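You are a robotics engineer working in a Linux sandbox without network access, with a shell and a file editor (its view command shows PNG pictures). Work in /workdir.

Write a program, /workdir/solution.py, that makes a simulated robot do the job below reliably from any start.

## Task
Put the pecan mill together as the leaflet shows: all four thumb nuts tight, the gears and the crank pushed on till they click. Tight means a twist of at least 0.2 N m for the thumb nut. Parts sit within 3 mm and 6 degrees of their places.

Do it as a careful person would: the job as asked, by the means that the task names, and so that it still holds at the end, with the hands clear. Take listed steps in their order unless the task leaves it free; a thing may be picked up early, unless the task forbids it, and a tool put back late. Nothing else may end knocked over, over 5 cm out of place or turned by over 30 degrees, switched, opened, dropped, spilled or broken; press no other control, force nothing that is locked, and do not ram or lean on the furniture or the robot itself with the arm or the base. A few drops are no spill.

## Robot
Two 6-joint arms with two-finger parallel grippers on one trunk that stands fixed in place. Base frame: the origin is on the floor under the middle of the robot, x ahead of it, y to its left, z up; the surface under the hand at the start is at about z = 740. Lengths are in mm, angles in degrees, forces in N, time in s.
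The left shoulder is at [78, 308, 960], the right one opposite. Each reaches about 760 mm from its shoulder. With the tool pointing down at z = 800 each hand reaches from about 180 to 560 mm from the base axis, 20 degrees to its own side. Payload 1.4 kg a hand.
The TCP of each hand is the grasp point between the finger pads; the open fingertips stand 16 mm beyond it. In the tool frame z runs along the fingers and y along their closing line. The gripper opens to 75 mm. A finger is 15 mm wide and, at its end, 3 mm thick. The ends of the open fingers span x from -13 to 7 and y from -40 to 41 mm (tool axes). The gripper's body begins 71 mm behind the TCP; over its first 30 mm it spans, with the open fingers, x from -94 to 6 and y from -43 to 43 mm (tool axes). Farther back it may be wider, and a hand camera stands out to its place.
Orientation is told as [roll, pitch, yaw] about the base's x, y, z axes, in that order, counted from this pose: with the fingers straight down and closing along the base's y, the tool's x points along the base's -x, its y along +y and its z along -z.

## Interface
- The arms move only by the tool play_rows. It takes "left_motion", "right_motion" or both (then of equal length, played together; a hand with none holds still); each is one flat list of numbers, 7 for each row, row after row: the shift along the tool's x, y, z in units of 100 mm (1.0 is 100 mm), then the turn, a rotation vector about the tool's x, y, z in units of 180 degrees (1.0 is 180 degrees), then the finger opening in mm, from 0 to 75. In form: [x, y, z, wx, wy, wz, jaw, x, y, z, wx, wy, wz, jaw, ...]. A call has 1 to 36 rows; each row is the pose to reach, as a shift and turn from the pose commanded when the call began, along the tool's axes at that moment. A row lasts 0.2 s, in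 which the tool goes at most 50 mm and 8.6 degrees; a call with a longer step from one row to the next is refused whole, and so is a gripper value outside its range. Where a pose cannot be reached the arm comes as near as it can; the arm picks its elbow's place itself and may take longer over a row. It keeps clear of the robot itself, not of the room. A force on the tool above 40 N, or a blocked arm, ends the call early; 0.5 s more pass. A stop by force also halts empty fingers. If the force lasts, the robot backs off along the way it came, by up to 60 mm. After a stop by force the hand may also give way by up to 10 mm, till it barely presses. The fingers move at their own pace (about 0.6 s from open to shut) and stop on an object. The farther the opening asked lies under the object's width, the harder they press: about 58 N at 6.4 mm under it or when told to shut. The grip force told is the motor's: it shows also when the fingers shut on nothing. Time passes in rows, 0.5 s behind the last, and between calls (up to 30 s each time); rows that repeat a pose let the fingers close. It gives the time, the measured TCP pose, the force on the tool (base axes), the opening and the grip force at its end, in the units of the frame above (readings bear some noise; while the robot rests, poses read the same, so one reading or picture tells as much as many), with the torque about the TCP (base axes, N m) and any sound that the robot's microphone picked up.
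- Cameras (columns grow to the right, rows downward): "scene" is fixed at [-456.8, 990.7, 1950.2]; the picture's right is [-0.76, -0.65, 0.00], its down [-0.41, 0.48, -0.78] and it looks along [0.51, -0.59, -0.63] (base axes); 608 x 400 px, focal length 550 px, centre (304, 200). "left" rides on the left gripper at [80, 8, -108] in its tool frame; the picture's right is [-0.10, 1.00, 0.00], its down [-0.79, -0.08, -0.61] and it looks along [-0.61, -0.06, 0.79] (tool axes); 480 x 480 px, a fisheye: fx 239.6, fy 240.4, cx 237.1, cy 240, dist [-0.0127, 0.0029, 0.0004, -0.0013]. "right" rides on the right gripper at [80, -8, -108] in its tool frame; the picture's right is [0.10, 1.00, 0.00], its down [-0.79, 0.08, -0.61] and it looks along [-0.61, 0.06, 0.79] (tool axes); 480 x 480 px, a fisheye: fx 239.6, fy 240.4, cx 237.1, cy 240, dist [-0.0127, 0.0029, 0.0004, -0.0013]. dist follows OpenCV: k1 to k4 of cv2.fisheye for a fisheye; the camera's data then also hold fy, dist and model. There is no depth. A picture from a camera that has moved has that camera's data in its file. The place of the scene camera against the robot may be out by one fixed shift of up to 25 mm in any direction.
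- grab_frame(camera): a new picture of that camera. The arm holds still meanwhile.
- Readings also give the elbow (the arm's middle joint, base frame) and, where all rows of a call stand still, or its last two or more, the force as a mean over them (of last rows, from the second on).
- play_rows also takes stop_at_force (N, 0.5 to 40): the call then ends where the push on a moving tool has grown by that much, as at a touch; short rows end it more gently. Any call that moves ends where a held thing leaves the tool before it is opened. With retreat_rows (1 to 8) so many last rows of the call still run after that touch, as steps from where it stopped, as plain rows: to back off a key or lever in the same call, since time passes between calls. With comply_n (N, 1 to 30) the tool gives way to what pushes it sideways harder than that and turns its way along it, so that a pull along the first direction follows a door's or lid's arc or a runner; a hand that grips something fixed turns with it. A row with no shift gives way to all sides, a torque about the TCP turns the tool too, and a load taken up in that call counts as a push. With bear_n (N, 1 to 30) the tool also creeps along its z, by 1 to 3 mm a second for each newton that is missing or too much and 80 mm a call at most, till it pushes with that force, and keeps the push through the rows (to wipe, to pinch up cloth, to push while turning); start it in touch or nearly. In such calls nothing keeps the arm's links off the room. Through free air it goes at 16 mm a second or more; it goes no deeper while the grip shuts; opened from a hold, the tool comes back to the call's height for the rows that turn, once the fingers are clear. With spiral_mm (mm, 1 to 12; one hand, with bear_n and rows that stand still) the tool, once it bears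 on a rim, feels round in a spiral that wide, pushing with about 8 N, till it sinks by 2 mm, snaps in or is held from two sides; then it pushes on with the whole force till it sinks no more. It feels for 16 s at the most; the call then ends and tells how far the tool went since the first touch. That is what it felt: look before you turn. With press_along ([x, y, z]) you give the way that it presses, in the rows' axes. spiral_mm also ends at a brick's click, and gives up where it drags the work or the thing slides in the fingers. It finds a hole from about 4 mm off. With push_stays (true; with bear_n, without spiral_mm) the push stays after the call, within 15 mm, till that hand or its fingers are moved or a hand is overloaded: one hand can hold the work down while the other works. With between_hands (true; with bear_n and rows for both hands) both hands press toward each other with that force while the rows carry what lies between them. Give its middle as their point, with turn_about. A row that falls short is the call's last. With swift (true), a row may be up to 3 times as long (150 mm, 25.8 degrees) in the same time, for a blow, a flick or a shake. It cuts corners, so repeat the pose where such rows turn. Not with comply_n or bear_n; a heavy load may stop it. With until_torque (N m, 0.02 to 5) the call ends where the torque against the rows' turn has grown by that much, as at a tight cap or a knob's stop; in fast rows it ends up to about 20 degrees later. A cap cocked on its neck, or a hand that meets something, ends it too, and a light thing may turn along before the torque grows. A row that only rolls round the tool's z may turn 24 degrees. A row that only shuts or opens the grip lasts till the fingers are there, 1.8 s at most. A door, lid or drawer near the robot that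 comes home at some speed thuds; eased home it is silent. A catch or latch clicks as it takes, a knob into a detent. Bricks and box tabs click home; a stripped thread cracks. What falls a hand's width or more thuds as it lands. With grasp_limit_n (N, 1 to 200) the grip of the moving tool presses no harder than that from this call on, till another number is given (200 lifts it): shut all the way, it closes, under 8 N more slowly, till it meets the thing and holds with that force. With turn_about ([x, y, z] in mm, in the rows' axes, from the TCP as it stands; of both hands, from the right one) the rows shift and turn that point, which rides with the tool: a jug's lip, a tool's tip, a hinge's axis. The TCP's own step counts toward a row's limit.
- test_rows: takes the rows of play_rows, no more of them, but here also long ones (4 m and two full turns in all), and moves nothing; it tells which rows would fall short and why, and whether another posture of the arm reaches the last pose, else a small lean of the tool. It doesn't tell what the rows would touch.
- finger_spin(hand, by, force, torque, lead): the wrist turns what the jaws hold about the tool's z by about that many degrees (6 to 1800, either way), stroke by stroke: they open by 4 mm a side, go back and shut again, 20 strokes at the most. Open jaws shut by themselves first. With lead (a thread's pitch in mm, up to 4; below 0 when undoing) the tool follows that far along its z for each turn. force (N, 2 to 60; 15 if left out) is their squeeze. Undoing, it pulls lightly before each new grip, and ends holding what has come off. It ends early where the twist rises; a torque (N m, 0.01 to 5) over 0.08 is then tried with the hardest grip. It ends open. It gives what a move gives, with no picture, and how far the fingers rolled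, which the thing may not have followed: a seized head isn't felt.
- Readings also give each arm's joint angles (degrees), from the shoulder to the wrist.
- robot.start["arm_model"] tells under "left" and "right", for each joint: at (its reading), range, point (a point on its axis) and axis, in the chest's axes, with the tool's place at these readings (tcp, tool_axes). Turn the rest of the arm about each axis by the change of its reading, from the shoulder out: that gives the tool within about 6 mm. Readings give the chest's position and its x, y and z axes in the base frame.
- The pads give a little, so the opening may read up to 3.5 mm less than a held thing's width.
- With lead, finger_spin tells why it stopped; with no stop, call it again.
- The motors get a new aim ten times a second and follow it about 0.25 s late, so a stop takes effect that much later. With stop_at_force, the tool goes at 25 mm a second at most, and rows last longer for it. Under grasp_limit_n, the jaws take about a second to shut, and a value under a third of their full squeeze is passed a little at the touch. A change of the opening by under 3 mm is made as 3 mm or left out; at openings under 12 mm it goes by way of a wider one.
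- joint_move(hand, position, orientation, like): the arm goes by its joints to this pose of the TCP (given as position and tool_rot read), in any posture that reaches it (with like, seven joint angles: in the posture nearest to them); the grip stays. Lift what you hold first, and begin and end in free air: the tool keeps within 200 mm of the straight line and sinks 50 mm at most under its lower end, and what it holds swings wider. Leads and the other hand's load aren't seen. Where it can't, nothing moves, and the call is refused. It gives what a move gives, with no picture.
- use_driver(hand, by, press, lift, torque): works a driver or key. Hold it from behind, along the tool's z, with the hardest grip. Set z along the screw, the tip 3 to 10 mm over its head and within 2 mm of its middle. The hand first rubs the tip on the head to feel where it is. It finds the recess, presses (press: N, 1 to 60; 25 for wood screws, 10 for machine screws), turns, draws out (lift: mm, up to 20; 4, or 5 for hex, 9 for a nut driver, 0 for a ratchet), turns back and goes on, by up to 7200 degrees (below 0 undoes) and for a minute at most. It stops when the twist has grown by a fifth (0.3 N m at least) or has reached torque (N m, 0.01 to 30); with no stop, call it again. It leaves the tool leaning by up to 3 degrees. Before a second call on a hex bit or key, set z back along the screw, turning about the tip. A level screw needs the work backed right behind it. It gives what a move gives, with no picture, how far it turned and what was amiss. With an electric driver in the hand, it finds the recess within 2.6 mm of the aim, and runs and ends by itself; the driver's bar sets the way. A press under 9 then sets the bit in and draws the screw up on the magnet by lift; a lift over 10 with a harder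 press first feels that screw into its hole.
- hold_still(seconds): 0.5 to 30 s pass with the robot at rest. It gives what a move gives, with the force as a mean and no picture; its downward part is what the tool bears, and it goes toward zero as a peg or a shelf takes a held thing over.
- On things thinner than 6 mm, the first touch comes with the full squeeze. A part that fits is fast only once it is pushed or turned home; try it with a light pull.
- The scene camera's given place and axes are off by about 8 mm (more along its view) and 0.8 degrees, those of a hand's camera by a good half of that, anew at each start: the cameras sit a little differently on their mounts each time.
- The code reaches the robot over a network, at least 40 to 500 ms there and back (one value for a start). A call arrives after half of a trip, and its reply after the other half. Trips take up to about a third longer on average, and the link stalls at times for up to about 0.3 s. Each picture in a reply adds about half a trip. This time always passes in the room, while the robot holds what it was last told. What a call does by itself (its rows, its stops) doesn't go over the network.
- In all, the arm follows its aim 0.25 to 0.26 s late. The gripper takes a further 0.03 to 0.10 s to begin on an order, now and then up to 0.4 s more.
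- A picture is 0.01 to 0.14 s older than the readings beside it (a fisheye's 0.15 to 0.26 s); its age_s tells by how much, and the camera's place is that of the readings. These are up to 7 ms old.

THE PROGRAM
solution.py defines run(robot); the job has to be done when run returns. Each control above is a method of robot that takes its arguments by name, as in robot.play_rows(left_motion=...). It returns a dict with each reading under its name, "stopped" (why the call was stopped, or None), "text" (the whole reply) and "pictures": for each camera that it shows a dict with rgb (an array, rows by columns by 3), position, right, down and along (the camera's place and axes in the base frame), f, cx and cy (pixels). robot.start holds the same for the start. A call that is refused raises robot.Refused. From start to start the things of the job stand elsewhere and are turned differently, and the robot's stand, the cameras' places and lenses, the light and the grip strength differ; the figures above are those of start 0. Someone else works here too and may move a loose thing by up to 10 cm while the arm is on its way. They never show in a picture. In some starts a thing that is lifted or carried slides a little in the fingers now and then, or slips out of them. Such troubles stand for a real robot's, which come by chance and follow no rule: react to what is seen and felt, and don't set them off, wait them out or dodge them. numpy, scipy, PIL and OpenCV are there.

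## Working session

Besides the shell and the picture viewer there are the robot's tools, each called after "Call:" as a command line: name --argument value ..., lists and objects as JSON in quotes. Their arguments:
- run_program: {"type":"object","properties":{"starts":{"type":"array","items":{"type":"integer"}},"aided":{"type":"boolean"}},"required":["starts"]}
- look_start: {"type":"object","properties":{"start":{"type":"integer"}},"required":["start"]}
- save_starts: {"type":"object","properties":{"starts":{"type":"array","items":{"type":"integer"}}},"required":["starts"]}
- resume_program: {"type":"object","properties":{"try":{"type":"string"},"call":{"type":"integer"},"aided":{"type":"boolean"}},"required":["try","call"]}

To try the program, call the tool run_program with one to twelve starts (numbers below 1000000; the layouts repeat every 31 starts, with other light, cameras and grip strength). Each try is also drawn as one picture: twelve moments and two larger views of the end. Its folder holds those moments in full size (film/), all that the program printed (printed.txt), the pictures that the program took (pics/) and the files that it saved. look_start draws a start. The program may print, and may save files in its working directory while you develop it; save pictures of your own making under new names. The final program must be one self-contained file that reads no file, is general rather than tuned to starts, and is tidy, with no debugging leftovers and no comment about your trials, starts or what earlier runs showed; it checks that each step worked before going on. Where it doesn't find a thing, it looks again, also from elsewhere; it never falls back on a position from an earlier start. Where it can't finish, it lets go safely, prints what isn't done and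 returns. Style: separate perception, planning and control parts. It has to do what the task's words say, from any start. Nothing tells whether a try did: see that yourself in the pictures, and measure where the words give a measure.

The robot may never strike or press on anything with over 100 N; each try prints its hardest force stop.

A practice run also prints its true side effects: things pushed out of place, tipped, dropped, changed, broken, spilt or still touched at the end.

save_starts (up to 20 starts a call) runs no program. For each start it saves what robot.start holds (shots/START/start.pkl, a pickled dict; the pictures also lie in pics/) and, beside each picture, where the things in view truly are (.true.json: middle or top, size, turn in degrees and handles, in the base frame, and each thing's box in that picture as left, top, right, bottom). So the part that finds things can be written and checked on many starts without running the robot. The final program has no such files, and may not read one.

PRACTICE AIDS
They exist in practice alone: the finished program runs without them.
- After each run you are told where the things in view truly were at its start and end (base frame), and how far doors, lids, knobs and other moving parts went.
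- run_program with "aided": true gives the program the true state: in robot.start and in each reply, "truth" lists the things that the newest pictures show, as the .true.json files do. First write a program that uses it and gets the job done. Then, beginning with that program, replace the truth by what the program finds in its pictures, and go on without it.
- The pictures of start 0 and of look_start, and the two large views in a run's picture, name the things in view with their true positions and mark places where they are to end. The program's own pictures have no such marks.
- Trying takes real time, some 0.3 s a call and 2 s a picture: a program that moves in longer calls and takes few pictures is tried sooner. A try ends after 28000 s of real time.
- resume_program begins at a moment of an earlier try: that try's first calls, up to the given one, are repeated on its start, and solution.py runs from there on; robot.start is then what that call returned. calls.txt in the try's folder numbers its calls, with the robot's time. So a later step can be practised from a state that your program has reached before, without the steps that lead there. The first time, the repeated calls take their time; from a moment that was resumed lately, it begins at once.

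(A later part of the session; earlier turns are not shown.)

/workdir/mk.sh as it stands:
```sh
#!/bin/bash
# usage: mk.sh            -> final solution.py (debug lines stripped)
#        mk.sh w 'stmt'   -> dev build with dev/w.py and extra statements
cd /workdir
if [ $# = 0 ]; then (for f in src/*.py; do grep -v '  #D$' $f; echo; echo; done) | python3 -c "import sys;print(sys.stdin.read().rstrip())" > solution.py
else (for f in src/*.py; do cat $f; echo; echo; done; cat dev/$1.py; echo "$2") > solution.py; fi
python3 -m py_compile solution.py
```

```bash
cd /workdir; cat src/30_vision.py src/42_bench.py src/43_finder.py
```

```text
# ---------------------------------------------------------------- perception: pictures and edge fitting

def camera_pose(picture):
    axes = np.column_stack([picture[k] for k in ("right", "down", "along")])
    return pose(picture["position"], Rotation.from_matrix(axes).as_matrix())


def pixel_grid(columns, rows):
    return np.dstack(np.meshgrid(np.arange(columns), np.arange(rows)))


class View:
    """One picture of a hand's fisheye. Points are given in the camera's axes: right, down, along."""

    def __init__(self, picture, arm, width):
        self.rgb = cv2.GaussianBlur(np.asarray(picture["rgb"], np.uint8), (0, 0), 0.7)
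        self.focal = np.array([picture["f"], picture["fy"]])
        self.centre = np.array([picture["cx"], picture["cy"]])
        self.dist = picture["dist"]
        self.size = np.array(self.rgb.shape[1::-1])
        self.arm, self.joints = arm, solve(arm.side, camera_pose(picture) @ inv(arm.told_mount))
        self.fingers = hand_shape(round(width))

    @property
    def camera(self):
        return self.arm.tool(self.joints) @ self.arm.mount

    @property
    def hand(self):
        """The hand as a screen: a shape, its place in the camera's axes, and a margin."""
        return self.fingers, inv(self.arm.mount), 1.5

    @cached_property
    def open_sight(self):
        """The pixels that lie within the lens's circle and are not taken by the hand."""
        mask = cv2.dilate(silhouette(self, *self.hand[:2]), np.ones((7, 7))) == 0
        pixels = pixel_grid(*self.size)
        return mask & self.covers(pixels) & (self.rays(pixels) @ self.arm.mount[2, :3] > 0.2)

    def on_plane(self, pixels, z=TABLE):
        """Where the rays of pixels meet a level plane; far away for rays that do not."""
        camera = self.camera
        rays = self.rays(pixels) @ camera[:3, :3].T
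        return camera[:3, 3] + rays * ((z - camera[2, 3]) / np.minimum(rays[..., 2:], -0.02))

    @cached_property
    def _tint(self):
        red, green, blue = np.moveaxis(np.log(np.float32(self.rgb) + 8), 2, 0)
        tint = np.dstack([(red + green + blue) / 3, red - green, blue - green])
        coarse, spots = tint[::4, ::4], self.on_plane(pixel_grid(*self.size)[::4, ::4])
        bench = self.open_sight[::4, ::4] & (abs(spots[..., 0] - 550) < 400) & (abs(spots[..., 1]) < 900)
        like = bench & (abs(coarse[..., 1] - 0.27) < 0.22) & (coarse[..., 2] < -0.12)
        wood = np.median(coarse[like | (like.sum() < 50)], axis=0)
        for blur in (14, 7):
            weight = np.float32(bench * np.exp(-0.5 * np.sum(((coarse - wood) / (0.35, 0.05, 0.08)) ** 2, axis=2)))[..., None]
            wood = cv2.GaussianBlur(coarse * weight, (0, 0), blur) + 0.02 * wood
            wood /= cv2.GaussianBlur(weight, (0, 0), blur)[..., None] + 0.02
        return np.int8(np.clip(60 * (tint - cv2.resize(wood, tuple(self.size))), -127, 127))

    def tint(self, window):
        """How much lighter, redder and bluer than the bench's wood around it each pixel is (logarithms)."""
        return self._tint[window] / np.float32(60)

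    def _stretch(self, angle):
        return np.polyval(list(self.dist[::-1]) + [1], angle * angle)

    def project(self, points):
        off = np.hypot(points[..., 0], points[..., 1]) + 1e-9
        angle = np.minimum(np.arctan2(off, points[..., 2]), 1.5)
        return self.centre + self.focal * points[..., :2] * (angle * self._stretch(angle) / off)[..., None]

    def rays(self, pixels):
        flat = (np.asarray(pixels, float) - self.centre) / self.focal
        off = np.linalg.norm(flat, axis=-1, keepdims=True) + 1e-9
        angle = off
        for _ in range(4):
            angle = off / self._stretch(angle)
        return np.concatenate([flat / off * np.sin(angle), np.cos(angle)], axis=-1)

    def covers(self, pixels, border=4):
        inside = np.all((pixels > border) & (pixels < self.size - 1 - border), axis=-1)
        return inside & (np.linalg.norm((pixels - self.centre) / self.focal, axis=-1) < 1.05)

    def sample(self, pixels, image=None):
        pixels = np.asarray(pixels, np.float32)
        grid = pixels.reshape(pixels.shape[0], -1, 2)
        image = self.rgb if image is None else image
        values = cv2.remap(image, grid[..., 0], grid[..., 1], cv2.INTER_LINEAR, borderMode=cv2.BORDER_REPLICATE)
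        return np.float32(values).reshape(pixels.shape[:-1] + image.shape[2:])


def visible_edges(view, shape, place, screens=()):
    """The edge points of a shape at a place (camera axes) that neither it nor the screens hide."""
    eye = inv(place)[:3, 3]
    points, tangents = shape.outline(eye)
    keep = view.covers(view.project(apply(place, points)))
    keep &= abs(np.sum(unit(points - eye) * tangents, axis=1)) < 0.97
    keep[keep] = ~shape.hides(points[keep], eye)
    for screen, at, margin in screens:
        there = inv(at)
        keep[keep] = ~screen.hides(apply(there @ place, points[keep]), there[:3, 3], margin)
    return points[keep], tangents[keep]


def edge_geometry(view, place, points, tangents):
    """Pixels of edge points, the edges' normals there, and how a step of the shape moves them along these."""
    seen = apply(place, points)
    pixels = view.project(seen)
    rates = np.stack([(view.project(seen + 0.01 * place[:3, k]) - pixels) / 0.01 for k in range(3)], axis=-1)
    along = unit(np.einsum("nij,nj->ni", rates, tangents))
    normals = np.c_[-along[:, 1], along[:, 0]]
    pull = np.einsum("ni,nij->nj", normals, rates)
    return pixels, normals, np.c_[pull, np.radians(1) * np.cross(points, pull)]


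def edge_strength(view, pixels, normals, reach):
    """Colour contrast across each edge point at half-pixel offsets along its normal."""
    offsets = np.arange(-2 * reach - 2, 2 * reach + 3) / 2
    along = np.c_[normals[:, 1], -normals[:, 0]]
    lines = pixels[:, None] + normals[:, None] * offsets[None, :, None]
    colours = sum(view.sample(lines + k * along[:, None]) for k in (-1.5, 0, 1.5)) / 3
    change = np.linalg.norm(colours[:, 4:] - colours[:, :-4], axis=-1)
    level = np.linalg.norm(colours.mean(axis=1), axis=-1, keepdims=True)
    return offsets[2:-2], change / (0.5 * level + 40)


def find_edges(view, pixels, normals, reach):
    """For each edge point the offsets of the three strongest picture edges near it, and their weights."""
    offsets, strength = edge_strength(view, pixels, normals, reach)
    before, middle, after = strength[:, :-2], strength[:, 1:-1], strength[:, 2:]
    peaks = np.where((middle > before) & (middle >= after), middle, 0.0)
    best = np.argsort(-peaks, axis=1)[:, :3]
    rows = np.arange(len(pixels))[:, None]
    fine = 0.25 * (before - after) / np.minimum(before - 2 * middle + after, -1e-6)
    weight = np.clip((peaks[rows, best] - 0.04) / 0.16, 0, None)
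    return offsets[1:-1][best] + np.clip(fine[rows, best], -0.25, 0.25), np.minimum(weight, weight ** 0.3)


Fit = namedtuple("Fit", "place score count info")


def fit_shape(view, shape, guess, doubt, screens=(), reaches=(10, 6, 3, 2), start=None):
    """Moves a shape from a guessed place (camera axes; doubt: its covariance) onto the picture's edges."""
    place = guess if start is None else start
    prior = np.linalg.inv(doubt)
    for reach in reaches:
        points, tangents = visible_edges(view, shape, place, screens)
        if len(points) < 8:
            return Fit(guess, 0.0, 0, np.zeros((6, 6)))
        pixels, normals, rates = edge_geometry(view, place, points, tangents)
        offsets, weights = find_edges(view, pixels, normals, reach)
        drift, step = pose_step(inv(guess) @ place), np.zeros(6)
        trust = min(1.0, 40 / len(points))
        for width in np.geomspace(0.6 * reach, max(0.5, 0.2 * reach), 6):
            misses = offsets - (rates @ step)[:, None]
            votes = weights * np.exp(-0.5 * (misses / width) ** 2)
            votes /= votes.sum(axis=1, keepdims=True) + 0.2
            scale = trust / (0.6 * width) ** 2
            info = scale * rates.T @ (rates * votes.sum(axis=1)[:, None])
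            step += np.linalg.solve(info + prior, scale * rates.T @ (votes * misses).sum(axis=1) - prior @ (drift + step))
        place = place @ step_pose(step)
    misses = offsets - (rates @ step)[:, None]
    score = np.mean(np.max(np.minimum(weights, 1) * np.exp(-0.5 * (misses / 0.8) ** 2), axis=1))
    return Fit(place, score, len(points), info)


def silhouette(view, shape, place, pieces=None):
    """The part of the picture that a shape, or some pieces of it, cover."""
    mask = np.zeros(tuple(view.size[::-1]), np.uint8)
    for piece in shape.pieces if pieces is None else pieces:
        if len(piece.corners):
            points = apply(place, np.vstack([piece.corners, piece.edges.mean(axis=1)]))
            if points[:, 2].min() > 5:
                cv2.fillConvexPoly(mask, cv2.convexHull(np.round(8 * view.project(points)).astype(np.int32)), 1, shift=3)
    return mask


def swing(view, place, shape, by):
    """The place that a shape has if the camera is turned till it shows so many pixels farther."""
    ray = unit(apply(place, shape.centre))
    aim = view.rays(view.project(ray) + by)
    return pose(rotation=Rotation.from_rotvec(np.cross(ray, aim)).as_matrix()) @ place


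def slide_onto(view, shape, place, evidence, reach):
    """Slides a shape across the picture to where it covers the most evidence (1 for it, -1 against it)."""
    mask = silhouette(view, shape, place)
    x, y, w, h = cv2.boundingRect(mask)
    if not w:
        return place, 0.0
    window = cv2.getRectSubPix(evidence, (w + 2 * reach, h + 2 * reach), (x + (w - 1) / 2, y + (h - 1) / 2))
    _, best, _, at = cv2.minMaxLoc(cv2.matchTemplate(window, np.float32(mask[y:y + h, x:x + w]), cv2.TM_CCORR))
    return swing(view, place, shape, np.array(at) - reach), best


def contrast_maps(rgb):
    """For eight directions, how surely each pixel lies on an edge across that direction."""
    level = 0.5 * np.linalg.norm(rgb, axis=2) + 40
    across, down = [cv2.Sobel(rgb, -1, *axis, scale=0.25) for axis in ((1, 0), (0, 1))]
    xx, xy, yy = [np.sum(a * b, axis=2) / level ** 2 for a, b in ((across, across), (across, down), (down, down))]
    along = [c * c * xx + 2 * c * s * xy + s * s * yy for c, s in circle(1, 0, 8, arc=(0, 180))[:-1, :2]]
    maps = np.sqrt(np.maximum(np.float32(along), 0))
    return [cv2.GaussianBlur(m, (0, 0), 1.0) for m in np.clip((maps - np.roll(maps, 4, axis=0) - 0.02) / 0.15, 0, 1)]


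def likely_shifts(view, shape, place, screens, reach, count=3):
    """The places, slid across the picture by up to so many pixels, where a shape's edges meet the most contrast, and how much."""
    points, tangents = visible_edges(view, shape, place, screens)
    if len(points) < 8:
        return [(place, 0.0)]
    every = len(points) // 150 + 1
    pixels, normals, _ = edge_geometry(view, place, points[::every], tangents[::every])
    pixels = np.round(pixels).astype(int)
    low, span = pixels.min(axis=0), 2 * reach + 1
    maps = contrast_maps(view.sample(pixel_grid(*np.ptp(pixels, axis=0) + span) + low - reach))
    turns = np.round(np.arctan2(normals[:, 1], normals[:, 0]) / np.pi * len(maps)).astype(int) % len(maps)
    sums = sum(maps[k][y:y + span, x:x + span] for k, (x, y) in zip(turns, pixels - low))
    peaks = np.argwhere(sums >= cv2.dilate(sums, np.ones((5, 5))))
    return [(swing(view, place, shape, (x - reach, y - reach)), sums[y, x] / len(pixels))
            for y, x in peaks[np.argsort(-sums[tuple(peaks.T)])[:count]]]


def search_shape(view, shape, guess, doubt, screens, reach):
    """Fits a shape that may show up to so many pixels away from where it is guessed."""
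    starts = [place for place, _ in likely_shifts(view, shape, guess, screens, reach, 1 + reach // 8)]
    return max((fit_shape(view, shape, guess, doubt, screens, (4, 3, 2), start) for start in starts), key=lambda fit: fit.score)
# ---------------------------------------------------------------- perception: the mill and the parts on the bench

def fit_mount(view):
    """Finds how a camera sits on its hand, from a picture of the open fingers."""
    told = inv(view.arm.told_mount)
    doubt = camera_doubt(told, 6, 0.35)
    return max((fit_shape(view, view.fingers, told, doubt, (), (14, 10, 6, 3, 2, 2), shift(z=z) @ told) for z in (-10, 0, 10)),
               key=lambda fit: fit.score)


def redness(view):
    red, green, _ = np.moveaxis(np.float32(view.rgb), 2, 0)
    return np.clip(((red - green) / (red + green + 12) - 0.25) * 10, -1, 1) * view.open_sight


def bench_grid(pitch, z=TABLE, low=(100, -720), high=(900, 720)):
    return np.stack(np.meshgrid(np.arange(low[0], high[0], pitch), np.arange(low[1], high[1], pitch), z, indexing="ij"), -1)


def spot_mill(views):
    """The spot on the bench above which all pictures show the most red, and how surely they do."""
    grid = bench_grid(12, TABLE + np.array([30, 70, 110]))
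    votes = sum(view.sample(view.project(apply(inv(view.camera), grid)), redness(view)) for view in views)
    votes = cv2.GaussianBlur(votes.mean(axis=2) / len(views), (0, 0), 3)
    best = np.unravel_index(votes.argmax(), votes.shape)
    return grid[best][0] * (1, 1, 0) + TABLE * Z, votes[best]


def upright(place, z=TABLE):
    return flat_pose(*place[:2, 3], yaw_of(place), z)


def outline_mill(views, spot):
    """The frame's place at which its outline covers the red of the pictures best, but for a half turn."""
    evidence = [redness(view) for view in views]

    def judge(place):
        slid = [slide_onto(view, FRAME, inv(view.camera) @ place, red, 36) for view, red in zip(views, evidence)]
        moved = np.median([(view.camera @ seen)[:3, 3] for view, (seen, _) in zip(views, slid)], axis=0)
        return sum(cover for _, cover in slid), flat_pose(*moved[:2], yaw_of(place), TABLE)

    place = pose(spot)
    for turns in (range(0, 180, 15), (-8, -4, 0, 4, 8)):
        place = max((judge(place @ spin(Z, a)) for a in turns), key=lambda found: found[0])[1]
    return place


def fit_mill(view, place, doubt, screens=(), search=True):
    """Fits the frame in one picture, near a place on the bench."""
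    guess, screens = inv(view.camera) @ place, [view.hand, *screens]
    best = fit_shape(view, FRAME, guess, doubt, screens, (6, 4, 3, 2))
    for roll in (0, -4, 4) if search else ():
        if best.score < 0.55:
            start = slide_onto(view, FRAME, pose(rotation=turn(guess[:3, 3], roll)) @ guess, redness(view), 40)[0]
            best = max(best, fit_shape(view, FRAME, guess, doubt, screens, (12, 8, 5, 3, 2, 2), start), key=lambda f: f.score)
    return best


def find_mill(views, spot, calibration):
    """The frame as a landmark; its sightings calibrate the arms. None if the pictures do not show it."""
    rough, doubt = outline_mill(views, spot), spread(25, 25, 25, 5, 5, 6)
    trials = [[fit_mill(view, rough @ spin(Z, a), doubt) for view in views] for a in (0, 180)]
    fits = max(trials, key=lambda fits: sum(fit.score ** 2 for fit in fits))
    good = [(view, fit) for view, fit in zip(views, fits) if fit.score > 0.4]
    if len(good) < 3:
        return None
    mill = Landmark(upright(good[0][0].camera @ good[0][1].place))
    for view, fit in good:
        calibration.add(view, mill, fit)
    calibration.solve(5)
    return mill
# ---------------------------------------------------------------- perception: finding parts

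PAINTS = ("grey", "silver", "black", "white", "blue", "brass", "brown", "wooden")
LAYERS = np.array([4.0, 13.0, 22.0, 31.0, 42.0])
CELL = 4.0


def ramp(value, zero, one):
    return np.clip((value - zero) / (one - zero), 0, 1)


def paint_maps(view, window=np.s_[:, :]):
    """For each pixel and each of the paints, how well they agree: from 0 to 255."""
    light, red, blue = cv2.split(view.tint(window))
    rgb = np.float32(view.rgb[window]) + 8
    bluish = np.maximum(ramp(blue, 0.4, 0.55), ramp(rgb[..., 2] / rgb[..., 0], 1.1, 1.3) * ramp(red, -0.15, -0.25))
    grey = ramp(blue, 0.05, 0.15) * ramp(blue, 0.55, 0.42) * ramp(red, -0.01, -0.08)
    black = np.maximum(grey * ramp(light, 0.0, -0.35), ramp(light, -0.7, -1.1) * ramp(blue, -0.3, -0.1) * ramp(red, 0.25, 0.1))
    white = ramp(blue, 0.02, 0.11) * (1 - bluish) * ramp(red, 0.01, -0.05) * ramp(light, -0.7, -0.25)
    brown = ramp(red + 0.55 * blue, 0.02, 0.06) * ramp(light, -0.05, -0.2) * ramp(red, 0.35, 0.25) * ramp(blue, -0.2, -0.08)
    wooden = ramp(abs(light), 0.12, 0.35) * ramp(blue, 0.13, 0.06) * ramp(blue, -0.6, -0.4) * ramp(red, 0.4, 0.3)
    return np.uint8(255 * np.dstack([grey, grey, black, white, bluish, ramp(blue, -0.3, -0.55), brown, wooden]))


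def sight_lines(view, screens, rim=0):
    """The pixels that are taken neither by the hand nor by the screens (shapes with their places on the bench)."""
    mask, there = np.zeros_like(view.open_sight, np.uint8), inv(view.camera)
    for shape, place in screens:
        mask |= silhouette(view, shape, there @ place)
    return view.open_sight & (cv2.dilate(mask, np.ones((2 * rim + 1,) * 2)) == 0)


@lru_cache(maxsize=None)
def stencils(kind, rest):
    """For each turn of a lying part, weights on the cells round it: for its paints inside it, against them beside it."""
    place, period = kind.rests[rest]
    half = int(np.hypot(*apply(place, kind.shape.corners)[:, :2].T).max() / CELL) + 5
    grid = np.stack(np.meshgrid(*[CELL * np.arange(-half, half + 1)] * 2, LAYERS, indexing="ij"), axis=-1)
    coats = {paint: Shape([Piece(p.corners) for p in kind.shape.pieces if p.paint == paint])
             for paint in {p.paint for p in kind.shape.pieces} - {None}}
    found = {}
    for yaw in np.arange(0, max(period, 1), 15 if half < 22 else 10):
        points = apply(inv(spin(Z, yaw) @ place), grid.reshape(-1, 3))
        found[yaw] = []
        for paint, coat in coats.items():
            depth = coat.depth(points).reshape(grid.shape[:-1])
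            inside = ramp(depth, 1.5, -1.5)
            beside = (depth.min(axis=2, keepdims=True) > 7) & (depth < 15) & inside.any(axis=(0, 1))
            weights = (inside / inside.sum() - beside / beside.sum()) / len(coats)
            found[yaw] += [(PAINTS.index(paint), layer, np.float32(weights[..., layer]))
                           for layer in range(len(LAYERS)) if weights[..., layer].any()]
    return found


Guess = namedtuple("Guess", "score kind place usual")


class PaintVotes:
    """For cells above a stretch of the bench, the share of the pictures that show each paint there."""

    def __init__(self, views, screens, low=(100, -720), high=(900, 720)):
        self.grid = bench_grid(CELL, TABLE + LAYERS, low, high).astype(np.float32)
        votes, seen = np.zeros(self.grid.shape[:-1] + (len(PAINTS),), np.float32), np.float32(0.02)
        for view in views:
            points = apply(np.float32(inv(view.camera)), self.grid)
            pixels = view.project(points)
            weight = view.sample(pixels, np.uint8(sight_lines(view, screens)))
            weight *= (250 / np.linalg.norm(points, axis=-1)) ** 4
            votes += weight[..., None] * view.sample(pixels, paint_maps(view))
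            seen = seen + weight
        self.shares = np.ascontiguousarray((votes / (255 * seen[..., None])).transpose(3, 2, 0, 1))

    def guesses(self, kind, count):
        """The likeliest spots for a kind of part; for each the ways that it may lie there, the best first."""
        ways = [(rest, yaw) for rest in range(len(kind.rests)) for yaw in stencils(kind, rest)]
        scores = np.array([sum(cv2.filter2D(self.shares[paint, layer], -1, weights)
                               for paint, layer, weights in stencils(kind, rest)[yaw]) for rest, yaw in ways])
        best = scores.max(axis=0)
        peaks = np.argwhere((best >= cv2.dilate(best, np.ones((9, 9)))) & (best > 0.1))
        for i, j in peaks[np.argsort(-best[tuple(peaks.T)])[:count]]:
            near = np.s_[max(i - 4, 0):i + 5, max(j - 4, 0):j + 5]
            spots = self.grid[near][:, :, 0, :2].reshape(-1, 2)
            guesses = [Guess(score[near].max(), kind, flat_pose(*spots[score[near].argmax()], yaw, TABLE) @ kind.rests[rest].place,
                             rest == 0)
                       for (rest, yaw), score in zip(ways, scores)]
            yield sorted((g for g in guesses if g.score > 0.6 * best[i, j]), key=lambda g: -g.score)


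def screens_for(view, things):
    there = inv(view.camera)
    return [view.hand] + [(shape, there @ place, 1.0) for shape, place in things]


def near_things(things, spot, reach=170):
    return [(shape, place) for shape, place in things if np.linalg.norm(apply(place, shape.centre) - spot) < shape.radius + reach]


def best_views(views, shape, place, things, count):
    """The pictures that show a thing the largest and least hidden."""
    points = apply(place, shape.centre + 0.6 * (shape.corners[::len(shape.corners) // 8] - shape.centre))
    rated = []
    for view in views:
        camera = view.camera
        clear = view.sample(view.project(apply(inv(camera), points)), np.uint8(view.open_sight))[:] > 0
        for screen, at in things:
            clear &= ~screen.hides(apply(inv(at), points), apply(inv(at), camera[:3, 3]), 3.0)
        rated.append(clear.mean() ** 2 / np.linalg.norm(camera[:3, 3] - points.mean(axis=0)))
    return [views[k] for k in np.argsort(rated)[::-1][:count] if rated[k] > 1 / 900]


def paint_match(view, shape, place, screens):
    """By how much more a shape's paints show within its outline than round it."""
    whole = silhouette(view, shape, place)
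    window = cv2.dilate(whole, np.ones((13, 13)))
    x, y, w, h = cv2.boundingRect(window)
    crop, sight = np.s_[y:y + h, x:x + w], view.open_sight.copy()
    for screen, at, _ in screens[1:]:
        sight &= (silhouette(view, screen, at) == 0) | (at[2, 3] > place[2, 3])
    around = (window > cv2.dilate(whole, np.ones((5, 5))))[crop] & sight[crop]
    if not around.any():
        return 0.0
    maps, matches = paint_maps(view, crop) / 255, []
    for paint in {p.paint for p in shape.pieces} - {None}:
        within = (silhouette(view, shape, place, [p for p in shape.pieces if p.paint == paint]) & sight)[crop] > 0
        if within.any():
            shown = maps[..., PAINTS.index(paint)]
            matches.append(shown[within].mean() - shown[around].mean())
    return np.mean(matches or [0.0])


Find = namedtuple("Find", "score kind place sightings")


def measure(kind, start, views, screens, calibration):
    """Fits a lying part in several pictures at once, and rates how well it matches them: above 1 is a match."""
    shape, place = kind.shape, start
    doubts = [calibration.doubt(view, start) for view in views]
    for reach, sideways, yaw in ((9, 6, 6), (4, 1.5, 1.5)):
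        loose = bench_doubt(place, sideways, min(sideways, kind.lift), yaw)
        fits = [search_shape(view, shape, inv(view.camera) @ place, doubt + loose, hidden, reach)
                for view, doubt, hidden in zip(views, doubts, screens)]
        measures = [(view.camera @ fit.place, (fit_noise(fit) + doubt) / (fit.score + 0.01) ** 2)
                    for view, fit, doubt in zip(views, fits, doubts)]
        place = merge(start, bench_doubt(start, 20, kind.lift, 20, 0.02), measures)
        if np.mean(sorted(fit.score for fit in fits)[-3:]) < 0.55 * kind.pass_mark:
            return Find(0.0, kind, start, [])
    best = sorted(zip(views, fits, screens), key=lambda seen: -seen[1].score)[:3]
    score = np.mean([fit.score + 0.3 * paint_match(view, shape, fit.place, hidden) for view, fit, hidden in best])
    return Find(score / kind.pass_mark, kind, place, list(zip(views, fits)))


def examine(guesses, views, things, calibration):
    """Tries the ways that a part may lie at a spot against the edges in the best pictures."""
    kind, spot = guesses[0].kind, guesses[0].place
    things = near_things(things, spot[:3, 3])
    views = best_views(views, kind.shape, spot, things, 5)
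    if len(views) < 2:
        return Find(0.0, kind, spot, [])
    screens = [screens_for(view, things) for view in views]

    def promise(guess):
        return 0.5 * guess.score + 0.05 * guess.usual + np.mean([
            likely_shifts(view, kind.shape, inv(view.camera) @ guess.place, hidden, 9, 1)[0][1]
            for view, hidden in zip(views[:3], screens)])

    rivals, finds = sorted(guesses[:24], key=promise, reverse=True) if len(guesses) > 1 else guesses, []
    while rivals and len(finds) < 3 and (not finds or finds[0][0].score > 0):
        finds.append((measure(kind, rivals[0].place, views, screens, calibration), rivals[0]))
        rivals = [g for g in rivals if gap(g.place, finds[-1][1].place @ kind.turns)[1].min() > 40]
    return max(finds, key=lambda tried: tried[0].score * (1 + 0.04 * tried[1].usual))[0]


def overlaps(kind, place, things):
    core = apply(place, kind.shape.centre + 0.7 * (kind.balls[:, :3] - kind.shape.centre))
    return any(np.mean(shape.depth(apply(inv(at), core)) < 7) > 0.3 for shape, at in near_things(things, place[:3, 3], 60))


def find_parts(kind, count, votes, views, things, calibration):
    """Up to so many matches or near matches for a kind of part, apart from the things that are known."""
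    finds = []
    for guesses in votes.guesses(kind, 8 + 4 * count):
        taken = things + [(kind.shape, find.place) for find in finds if find.score > 1.08]
        if len(taken) == len(things) + count:
            break
        if not overlaps(kind, guesses[0].place, taken):
            finds.append(examine(guesses, views, taken, calibration))
    chosen = []
    for find in sorted(finds, key=lambda find: -find.score):
        if find.score > 0.75 and not overlaps(kind, find.place, things + [(kind.shape, other.place) for other in chosen]):
            chosen.append(find)
    return chosen[:count]


def bare_share(views, screens):
    """For each cell of the bench, the share of the pictures that show nothing there but wood or the screens."""
    grid = bench_grid(CELL)[:, :, 0]
    votes = seen = 0.1
    for view in views:
        light, red, blue = cv2.split(view.tint(np.s_[:, :]))
        rough = cv2.morphologyEx(light, cv2.MORPH_GRADIENT, np.ones((3, 3)))
        bare = ramp(rough, 0.22, 0.12) * ramp(abs(blue + 0.05), 0.2, 0.13) * ramp(abs(red + 0.5 * blue), 0.07, 0.04)
        points = apply(inv(view.camera), grid)
        pixels = view.project(points)
        weight = view.sample(pixels, np.uint8(sight_lines(view, screens, 5))) * np.minimum(1, 330 / np.linalg.norm(points, axis=-1)) ** 4
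        votes, seen = votes + weight * view.sample(pixels, cv2.erode(bare, np.ones((3, 3)))), seen + weight
    return votes / seen
```

```bash
cd /workdir; ./mk.sh w 'DEV.until=4'; python3 - <<'E'
import pickle
for n in range(64,95):
    pass
E
cat dev/p4.py | head -60
```

```text
exec(open('/workdir/dev/p3.py').read().split('def f(n)')[0])
def g(n):
    arms,b=bench_of(n); t=time.process_time(); s=plan_shove(arms,b); out=f'{n}'
    if s is None: return out+' NONE'
    goal=s.way[-1]; out+=f' {yaw_of(b.mill):.0f}>({goal[0,3]:.0f} {goal[1,3]:.0f} {yaw_of(goal):.0f})'
    def aside(p,keep,tag):
        holds=any_picks(arms,p,b.obstacles(p)+b.clutter) or any_picks(arms,p,b.obstacles(p)); put=plan_aside(arms,b,holds,goal,keep) if holds else NO_PUT
        if put.hold: p.place=put.place
        return f' {tag}({p.kind.name} {len(holds)} {put.cost:.1f})'
    for p in s.in_the_way: out+=aside(p,s.kept_free,'aside')
    for p in stranded(arms,b,goal): out+=aside(p,s.kept_free,'strand')
    way=s.way
    while len(way)>1 and gap(way[0],way[-1])[0]+gap(way[0],way[-1])[1]>0.1:
        a,gr,c=plan_drag(arms,way,b.obstacles()[:1]+b.things()[1:]); out+=f' [{gr and gr.width} {c}/{len(way)}]'
        if c<2: break
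        way=way[c-1:]
    b.mill=goal
    for p in stranded(arms,b,goal): out+=aside(p,footprint((LANE,goal)),'strand2')
    for home in LEAFLET:
        seat=BOX_START if home is BOX_SEAT else home; pick=None
        if not any(p.kind is seat.kind for p in b.loose): continue
        for k in range(3):
            pick=plan_fetch(arms,b,seat)
            if pick is None:
                o=find_blocker(arms,b,seat)
                if not o: out+=f' FAIL({seat.kind.name})'; break
                out+=aside(o,footprint((LANE,goal)),'blocker'); continue
            hold=pick; done=False
            for j in range(3):
                obs=b.obstacles(pick.part); c=seat_strains(hold.arm,[hold.grip],seat,goal,obs,seat.serving[[g_ is hold.grip for g_ in seat.kind.grips].index(True)])
                if c.min()<np.inf: done=True; out+=f' hard({seat.kind.name} {pick.cost:.1f})'*int(pick.cost>5); break
                put=plan_regrasp(arms,b,[hold._replace(cost=0)],seat_costs(arms,seat,goal,obs),obs+b.clutter)
                if not put.hold: put=plan_regrasp(arms,b,[hold._replace(cost=0)],seat_costs(arms,seat,goal,obs),obs)
                out+=f' {"meet" if put.taker else "re"}({seat.kind.name}{f" {put.cost:.1f}"*int(put.cost>6)})'
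                if not put.taker: break
                hold=put.taker._replace(part=pick.part)
            if done or not put.hold: break
            pick.part.place=put.place
        else: out+=f' FAIL2({seat.kind.name})'
        b.loose.remove(pick.part if pick else next(p for p in b.loose if p.kind is seat.kind))
        if seat is BOX_START:
            p=Part(BOX,goal@shift(z=-3)@seat.place); out+=' NOKNOB'*(not picks(arms,p,b.obstacles(),seat_costs(arms,home,goal,b.obstacles())))
        if seat in NUT_SEATS:
            w=plan_sweep(arms,seat,goal,b.obstacles()); out+=' NOSWEEP' if w.arm is None else f' s{5*len(w.tools)-5}'*(len(w.tools)<9)
        if seat in PRESS_SEATS and pick and done:
            T=goal@seat.stops[c.argmin()]@hold.grip.tool; B=Balls(np.vstack([carried(T,hand_balls(20)),arm_balls(hold.arm.side,hold.arm.joints(T))]))
            q=picks([a for a in arms if a is not hold.arm],Part(HOPPER,goal@HOPPER_SEAT.place),b.obstacles(HOPPER_SEAT)+[(B,np.eye(4))]); out+='' if q else ' NOBRACE'
        b.seated[home]=home.place
    return out.replace(' bearing','').replace('thumb ','').replace('catch ','')+f' t{time.process_time()-t:.0f}'
print('\n'.join(pool(g,[int(a) for a in sys.argv[1:]] or ALL)))
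```

Call:
run_program --starts '[95,96,97,98]' --aided true

```text
start 95: the program ran to its end; ended at 522 s after 217 calls; force stops 0; side effects: none; picture: runs/033_start95/film.png
truly, at the start (base frame, mm): mill frame middle [400.0, 46.0, 824.0], turned -29.0 degrees; catch box middle [327.0, 228.0, 762.0], turned -76.0 degrees; white bearing middle [173.0, 321.0, 752.0], turned -68.0 degrees; blue bearing middle [343.0, 502.0, 757.0], turned 9.0 degrees; white bearing middle [204.0, 468.0, 752.0], turned 25.0 degrees; blue bearing middle [545.0, 416.0, 757.0], turned -87.0 degrees; black roller middle [557.0, 313.0, 769.0], turned -120.0 degrees; silver roller middle [516.0, 258.0, 769.0], turned -120.0 degrees; hopper middle [335.0, -174.0, 770.0], turned -97.0 degrees; finger guard middle [307.0, -453.0, 762.0], turned 123.0 degrees; hopper lid middle [483.0, -433.0, 758.0], turned -41.0 degrees; black gear middle [242.0, -328.0, 750.0], turned -174.0 degrees; brass gear middle [342.0, -334.0, 750.0], turned -103.0 degrees; crank middle [190.0, 116.0, 751.0], turned 133.0 degrees; thumb nut middle [226.0, -171.0, 748.0], turned -165.0 degrees; thumb nut middle [243.0, -19.0, 748.0], turned -143.0 degrees
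truly, at the end (base frame, mm): mill frame middle [400.0, 46.0, 824.0], turned -29.0 degrees; catch box middle [327.0, 228.0, 762.0], turned -76.0 degrees; white bearing middle [173.0, 321.0, 752.0], turned -68.0 degrees; white bearing middle [204.0, 468.0, 752.0], turned 25.0 degrees; black roller middle [557.0, 313.0, 769.0], turned -120.0 degrees; silver roller middle [516.0, 258.0, 769.0], turned -120.0 degrees; hopper middle [335.0, -174.0, 770.0], turned -97.0 degrees; finger guard middle [307.0, -453.0, 762.0], turned 123.0 degrees; hopper lid middle [483.0, -433.0, 758.0], turned -41.0 degrees; black gear middle [242.0, -328.0, 750.0], turned -174.0 degrees; brass gear middle [342.0, -334.0, 750.0], turned -103.0 degrees; crank middle [190.0, 116.0, 751.0], turned 133.0 degrees; thumb nut middle [226.0, -171.0, 748.0], turned -165.0 degrees; thumb nut middle [243.0, -19.0, 748.0], turned -143.0 degrees; thumb nut middle [218.0, -254.0, 748.0], turned 134.0 degrees; thumb nut middle [489.0, -289.0, 748.0], turned -40.0 degrees
Trying again: the left arm stopped: out of reach.
Trying again: the left arm stopped: out of reach.
Trying again: the left arm stopped: out of reach.
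Trying again: the left arm stopped: out of reach.
Trying again: the left arm stopped: out of reach.
Trying again: the left arm stopped: out of reach.
Giving up: the left arm stopped: out of reach. Not done: finding the parts; standing the frame within reach; putting the catch box in; sliding the catch box home; putting the white bearing in; putting the white bearing in; putting the black roller in; putting the silver roller in; putting the blue bearing in; putting the blue bearing in; putting the hopper in; putting the thumb nut in; tightening the thumb nut; putting the thumb nut in; tightening the thumb nut; putting the thumb nut in; tightening the thumb nut; putting the thumb nut in; tightening the thumb nut; putting the black gear in; putting the brass gear in; putting the crank in; putting the finger guard in; putting the hopper lid in.

start 96: the program ran to its end; ended at 399 s after 158 calls; force stops 0; side effects: none; picture: runs/033_start96/film.png
truly, at the start (base frame, mm): mill frame middle [455.0, 20.0, 824.0], turned -90.0 degrees; catch box middle [343.0, 209.0, 762.0], turned -95.0 degrees; white bearing middle [229.0, 214.0, 752.0], turned -78.0 degrees; blue bearing middle [273.0, 50.0, 757.0], turned -44.0 degrees; white bearing middle [311.0, 116.0, 752.0], turned 179.0 degrees; blue bearing middle [605.0, -31.0, 757.0], turned -165.0 degrees; black roller middle [621.0, 207.0, 769.0], turned -83.0 degrees; silver roller middle [620.0, 139.0, 769.0], turned -83.0 degrees; hopper middle [484.0, -216.0, 770.0], turned -84.0 degrees; finger guard middle [349.0, -438.0, 762.0], turned 10.0 degrees; hopper lid middle [478.0, -435.0, 758.0], turned -168.0 degrees; black gear middle [283.0, -219.0, 750.0], turned -43.0 degrees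; brass gear middle [341.0, -343.0, 750.0], turned -104.0 degrees; crank middle [326.0, -54.0, 751.0], turned 123.0 degrees; thumb nut middle [582.0, -133.0, 748.0], turned 173.0 degrees; thumb nut middle [384.0, -182.0, 748.0], turned 93.0 degrees
truly, at the end (base frame, mm): mill frame middle [455.0, 108.0, 824.0], turned -92.0 degrees; catch box middle [524.0, 285.0, 762.0], turned -80.0 degrees; white bearing middle [229.0, 214.0, 752.0], turned -78.0 degrees; blue bearing middle [430.0, -60.0, 757.0], turned 178.0 degrees; white bearing middle [301.0, -136.0, 752.0], turned 61.0 degrees; blue bearing middle [605.0, -31.0, 757.0], turned -165.0 degrees; black roller middle [621.0, 207.0, 769.0], turned -83.0 degrees; silver roller middle [620.0, 139.0, 769.0], turned -83.0 degrees; hopper middle [484.0, -216.0, 770.0], turned -84.0 degrees; finger guard middle [349.0, -438.0, 762.0], turned 10.0 degrees; hopper lid middle [478.0, -435.0, 758.0], turned -168.0 degrees; black gear middle [283.0, -219.0, 750.0], turned -43.0 degrees; brass gear middle [341.0, -343.0, 750.0], turned -104.0 degrees; crank middle [326.0, -54.0, 751.0], turned 123.0 degrees; thumb nut middle [582.0, -133.0, 748.0], turned 173.0 degrees; thumb nut middle [384.0, -182.0, 748.0], turned 93.0 degrees
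Trying again: the left hand finds no way.
Trying again: the left hand finds no way.
Trying again: the left hand finds no way.
Trying again: the left hand finds no way.
Trying again: the left hand finds no way.
Trying again: the left hand finds no way.
Giving up: the left hand finds no way. Not done: putting the catch box in; sliding the catch box home; putting the white bearing in; putting the white bearing in; putting the black roller in; putting the silver roller in; putting the blue bearing in; putting the blue bearing in; putting the hopper in; putting the thumb nut in; tightening the thumb nut; putting the thumb nut in; tightening the thumb nut; putting the thumb nut in; tightening the thumb nut; putting the thumb nut in; tightening the thumb nut; putting the black gear in; putting the brass gear in; putting the crank in; putting the finger guard in; putting the hopper lid in.

start 97: the program ran to its end; ended at 4594 s after 2184 calls; force stops 0; side effects: none; picture: runs/033_start97/film.png
truly, at the start (base frame, mm): mill frame middle [531.0, -6.0, 824.0], turned 175.0 degrees; catch box middle [346.0, 169.0, 762.0], turned -73.0 degrees; white bearing middle [469.0, 161.0, 752.0], turned -22.0 degrees; blue bearing middle [354.0, 72.0, 757.0], turned 170.0 degrees; white bearing middle [358.0, -1.0, 752.0], turned 45.0 degrees; blue bearing middle [389.0, 383.0, 757.0], turned 111.0 degrees; black roller middle [649.0, 268.0, 769.0], turned -107.0 degrees; silver roller middle [621.0, 205.0, 769.0], turned -107.0 degrees; hopper middle [578.0, -195.0, 770.0], turned -90.0 degrees; finger guard middle [316.0, -379.0, 762.0], turned -57.0 degrees; hopper lid middle [540.0, -357.0, 758.0], turned 30.0 degrees; black gear middle [322.0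, -153.0, 750.0], turned -13.0 degrees; brass gear middle [376.0, -304.0, 750.0], turned 21.0 degrees; crank middle [260.0, -264.0, 751.0], turned -68.0 degrees; thumb nut middle [421.0, -438.0, 748.0], turned -7.0 degrees; thumb nut middle [453.0, -179.0, 748.0], turned 64.0 degrees
truly, at the end (base frame, mm): mill frame middle [509.0, -43.0, 824.0], turned -106.0 degrees; catch box middle [407.0, -8.0, 766.0], turned -105.0 degrees; white bearing middle [469.0, 161.0, 752.0], turned -22.0 degrees; blue bearing middle [354.0, 72.0, 757.0], turned 170.0 degrees; white bearing middle [296.0, -105.0, 752.0], turned 59.0 degrees; blue bearing middle [389.0, 383.0, 757.0], turned 111.0 degrees; black roller middle [649.0, 268.0, 769.0], turned -107.0 degrees; hopper middle [596.0, -205.0, 770.0], turned -102.0 degrees; finger guard middle [316.0, -379.0, 762.0], turned -57.0 degrees; hopper lid middle [540.0, -357.0, 758.0], turned 30.0 degrees; black gear middle [322.0, -153.0, 750.0], turned -13.0 degrees; brass gear middle [376.0, -304.0, 750.0], turned 21.0 degrees; crank middle [260.0, -264.0, 751.0], turned -68.0 degrees; thumb nut middle [421.0, -438.0, 748.0], turned -7.0 degrees; thumb nut middle [453.0, -179.0, 748.0], turned 64.0 degrees; thumb nut middle [377.0, -228.0, 748.0], turned -46.0 degrees
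Trying again: the mill is not where it was.
Trying again: no good grip on the catch box is to be had.
Trying again: no good grip on the catch box is to be had.
Trying again: no good grip on the catch box is to be had.
Trying again: no good grip on the catch box is to be had.
Trying again: no good grip on the catch box is to be had.
Giving up: no good grip on the catch box is to be had. Not done: putting the catch box in; sliding the catch box home; putting the white bearing in; putting the white bearing in; putting the black roller in; putting the silver roller in; putting the blue bearing in; putting the blue bearing in; putting the hopper in; putting the thumb nut in; tightening the thumb nut; putting the thumb nut in; tightening the thumb nut; putting the thumb nut in; tightening the thumb nut; putting the thumb nut in; tightening the thumb nut; putting the black gear in; putting the brass gear in; putting the crank in; putting the finger guard in; putting the hopper lid in.

start 98: the program ran to its end; ended at 323 s after 162 calls; force stops 0; side effects: none; picture: runs/033_start98/film.png
truly, at the start (base frame, mm): mill frame middle [513.0, 154.0, 824.0], turned 161.0 degrees; catch box middle [298.0, 259.0, 762.0], turned 23.0 degrees; white bearing middle [280.0, 415.0, 758.0], turned -90.0 degrees; blue bearing middle [328.0, 517.0, 757.0], turned -94.0 degrees; white bearing middle [680.0, 389.0, 752.0], turned 103.0 degrees; blue bearing middle [380.0, 542.0, 757.0], turned 87.0 degrees; black roller middle [521.0, 365.0, 769.0], turned -90.0 degrees; silver roller middle [513.0, 297.0, 769.0], turned -90.0 degrees; hopper middle [522.0, -98.0, 770.0], turned -104.0 degrees; finger guard middle [269.0, -357.0, 762.0], turned -84.0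 degrees; hopper lid middle [546.0, -326.0, 758.0], turned -32.0 degrees; black gear middle [259.0, -31.0, 750.0], turned 105.0 degrees; brass gear middle [330.0, -37.0, 750.0], turned -146.0 degrees; crank middle [349.0, -166.0, 751.0], turned 12.0 degrees; thumb nut middle [348.0, -251.0, 748.0], turned 115.0 degrees; thumb nut middle [356.0, -391.0, 748.0], turned -65.0 degrees
truly, at the end (base frame, mm): mill frame middle [399.0, 142.0, 824.0], turned -163.0 degrees; catch box middle [392.0, 159.0, 770.0], turned -164.0 degrees; white bearing middle [680.0, 389.0, 752.0], turned 103.0 degrees; black roller middle [521.0, 365.0, 769.0], turned -90.0 degrees; silver roller middle [513.0, 297.0, 769.0], turned -90.0 degrees; hopper middle [522.0, -98.0, 770.0], turned -104.0 degrees; finger guard middle [269.0, -357.0, 762.0], turned -84.0 degrees; hopper lid middle [546.0, -326.0, 758.0], turned -32.0 degrees; black gear middle [259.0, -31.0, 750.0], turned 105.0 degrees; brass gear middle [330.0, -37.0, 750.0], turned -146.0 degrees; crank middle [349.0, -166.0, 751.0], turned 12.0 degrees; thumb nut middle [348.0, -251.0, 748.0], turned 115.0 degrees; thumb nut middle [356.0, -391.0, 748.0], turned -65.0 degrees; thumb nut middle [292.0, 34.0, 748.0], turned -67.0 degrees; thumb nut middle [404.0, 9.0, 748.0], turned 168.0 degrees; tasting dish middle [310.0, -535.0, 749.0], turned -90.0 degrees
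Giving up: dev stop. Not done: putting the white bearing in; putting the white bearing in; putting the black roller in; putting the silver roller in; putting the blue bearing in; putting the blue bearing in; putting the hopper in; putting the thumb nut in; tightening the thumb nut; putting the thumb nut in; tightening the thumb nut; putting the thumb nut in; tightening the thumb nut; putting the thumb nut in; tightening the thumb nut; putting the black gear in; putting the brass gear in; putting the crank in; putting the finger guard in; putting the hopper lid in.
```

```bash
cd /workdir; for s in 95 96; do echo == $s; cut -c1-220 runs/033_start$s/log.txt | head -120; done
```

```text
== 95
    0 STEP 0 finding the parts calls 0 cpu 1
   86 TROUBLE the left arm stopped: out of reach @survey>locate_mill>gaze>go>travel>follow>play
  172 TROUBLE the left arm stopped: out of reach @survey>locate_mill>gaze>go>travel>follow>play
  258 TROUBLE the left arm stopped: out of reach @survey>locate_mill>gaze>go>travel>follow>play
  345 TROUBLE the left arm stopped: out of reach @survey>locate_mill>gaze>go>travel>follow>play
  431 TROUBLE the left arm stopped: out of reach @survey>locate_mill>gaze>go>travel>follow>play
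  517 TROUBLE the left arm stopped: out of reach @survey>locate_mill>gaze>go>travel>follow>play
  522 END cpu 9 MB 158
== 96
    0 STEP 0 finding the parts calls 0 cpu 1
  127 stock [463.9 31.2] -88 lacking [] [[-2.3 0.0 -1.0 1.4 -1.3 -2.0 0.2 1.1 1.0 -0.9 -1.0 0.0 -0.2 0.2] [1.9 -0.8 -0.8 -2.6 0.8 1.4 0.3 0.9 0.8 -0.5 -1.0 -0.1 -0.4 0.1]]
  127 STEP 1 standing the frame within reach calls 48 cpu 15
  127 shove [460.0 125.0] -90 6 [catch box white bearing thumb nut]
  127 take catch box [342.0 218.0 740.0] 1 cost 0.6 jaw 17.2 z [-0.0 -0.0 -1.0]
  156   see catch box 1.29 [3.2 -0.7 -1.2 -1.1 -0.1 -0.7]
  159   see catch box 1.17 [0.9 0.4 1.0 0.3 -0.5 0.1]
  162   shut [-0.1 1.2 0.9 -0.2 0.0 -0.1] w 3.4
  165   held 0.65  [1.2 -0.0 -0.3 -0.5 -0.3 -0.8] w 3.4
  165 lay catch box [520.0 300.0 740.0]
  168   held 0.59  [0.6 -0.2 0.8 -0.0 0.4 -0.1] w 3.4
  173   down [0.2 -0.1 -1.6 -0.0 0.2 0.0]
  179 take white bearing [310.0 124.0 740.0] 1 cost 3.7 jaw 31.2 z [-0.0 -0.2 -1.0]
  185   see white bearing 1.47 [0.8 -4.4 -0.5 -0.7 -0.1 -0.6]
  187   see white bearing 1.36 [1.2 -0.8 -1.1 0.3 -0.2 0.4]
  191   shut [-2.4 -0.4 -1.2 0.2 -0.5 0.0] w 9.5
  193   held 0.71  [-0.6 0.0 2.1 0.7 0.0 -0.4] w 9.5
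  193 lay white bearing [304.0 -132.0 740.0]
  202   held 0.81  [-1.0 -0.4 2.6 -1.3 -0.5 -0.6] w 9.1
  207   down [-0.0 0.1 1.6 -0.2 -0.0 -0.3]
  213 take thumb nut [351.0 69.0 740.0] 1 cost 1.5 jaw 40 z [-0.0 -0.0 -1.0]
  218   see thumb nut 1.14 [0.6 -4.3 2.8 -0.3 0.2 0.0]
  220   see thumb nut 1.12 [-0.1 0.7 0.3 0.1 0.2 0.0]
  224   shut [0.6 0.9 0.8 0.0 0.1 0.1] w 25.1
  226   held 0.86  [-2.2 -0.2 -0.8 -0.3 0.4 0.0] w 25.1
  226 lay thumb nut [352.0 -132.0 740.0]
  232   held 0.76  [-2.6 -0.1 -0.2 -0.3 0.6 0.0] w 25.1
  236   down [-0.9 -1.1 3.0 -0.3 -0.1 0.2]
  242 drag 1 6 6 6 to [460.0 125.0] -90
  251   mill left 0.74 [-2.4 -1.1 -1.4 -0.4 0.3 0.1]
  258   drag [1.3 2.4 -0.5] [0.2 0.4 -0.0] [1.0 -10.8 -2.2] 6.1 [[[455.0 20.0 824.0] -90.0 0]]
  260   drag [2.5 6.1 0.9] [0.6 1.3 0.0] [-0.2 -13.2 -3.3] 6.1 [[[452.0 25.0 824.0] -92.0 0]]
  263   drag [2.2 7.0 1.1] [0.9 2.3 0.1] [-1.3 -13.7 -2.1] 6.1 [[[452.0 33.0 824.0] -92.0 0]]
  265   drag [1.8 4.7 0.9] [1.1 2.8 0.1] [-3.8 -12.9 -1.5] 6.1 [[[453.0 44.0 824.0] -92.0 0]]
  267   drag [0.6 4.1 0.8] [1.1 3.3 0.2] [-1.1 -13.8 -1.1] 6.1 [[[453.0 54.0 824.0] -92.0 0]]
  269   drag [0.5 2.9 0.4] [1.2 3.6 0.2] [-0.6 -13.3 -1.6] 6.1 [[[454.0 65.0 824.0] -92.0 0]]
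  271   drag [0.4 -0.3 -0.0] [1.2 3.4 0.2] [-0.3 -12.9 -2.7] 6.1 [[[455.0 78.0 824.0] -92.0 0]]
  273   drag [0.0 2.6 -0.4] [1.1 3.6 0.1] [-0.8 -12.0 1.4] 6.1 [[[455.0 84.0 824.0] -92.0 0]]
  275   drag [-0.5 -0.1 -0.3] [1.0 3.4 0.1] [-0.3 -12.8 -2.4] 6.1 [[[455.0 96.0 824.0] -92.0 0]]
  277   drag [-0.5 -1.8 -0.5] [0.9 3.0 0.1] [0.3 -12.7 -3.5] 6.1 [[[455.0 108.0 824.0] -92.0 0]]
  280   drag [-0.3 -1.7 -0.5] [0.8 2.6 0.1] [1.0 -12.8 -2.1] 6.1 [[[455.0 108.0 824.0] -92.0 0]]
  286   mill left 0.74 [9.2 -1.3 -0.7 -0.4 0.3 -0.9]
  286 shove [459.0 119.0] -90 2 [blue bearing]
  286 take blue bearing [276.0 57.0 739.0] -1 cost 1.1 jaw 24 z [-0.4 0.3 -0.9]
  301   see blue bearing 1.48 [6.1 -0.9 2.0 1.3 -0.9 0.5]
  303   see blue bearing 1.4 [0.7 -0.2 0.2 0.3 -0.4 0.1]
  306   shut [-0.6 1.0 0.5 -0.1 0.0 0.1] w 9.1
  309   held 0.9  [1.8 -1.8 -0.5 1.8 0.1 2.5] w 9.1
  309 lay blue bearing [436.0 -48.0 740.0]
  322   held 0.88  [1.4 -0.3 0.5 0.3 0.5 0.2] w 9.1
  327   down [0.0 0.1 -0.4 -0.0 -0.2 -0.1]
  333 STEP 2 putting the catch box in calls 141 cpu 33
  333 take catch box [520.0 300.0 740.0] 1 cost 1.8 jaw 17.2 z [0.0 -0.2 -1.0]
  343   see catch box 1.25 [3.4 0.0 -2.6 -0.3 0.3 -0.7]
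  346   see catch box 1.06 [-0.8 -0.1 1.2 0.6 0.2 0.5]
  349   shut [0.7 0.3 1.3 -0.1 0.3 -0.1] w 3.4
  351   held 0.67  [-2.2 0.3 2.4 -0.9 -0.0 -1.1] w 3.4
  351 insert catch box left z [0.0 -0.2 -1.0]
  351 TROUBLE the left hand finds no way @put_in>insert>go
  351 insert catch box left z [0.0 -0.2 -1.0]
  351 TROUBLE the left hand finds no way @put_in>insert>go
  351 insert catch box left z [0.0 -0.2 -1.0]
  351 TROUBLE the left hand finds no way @put_in>insert>go
  351 insert catch box left z [0.0 -0.2 -1.0]
  351 TROUBLE the left hand finds no way @put_in>insert>go
  351 insert catch box left z [0.0 -0.2 -1.0]
  351 TROUBLE the left hand finds no way @put_in>insert>go
  351 insert catch box left z [0.0 -0.2 -1.0]
  351 TROUBLE the left hand finds no way @put_in>insert>go
  351 lay catch box [520.0 300.0 740.0]
  383   held 0.68  [-2.2 0.2 2.4 -0.9 0.0 -1.2] w 3.4
  388   down [0.7 -1.0 -0.0 -0.2 -0.1 -0.1]
  399 END cpu 71 MB 258
```

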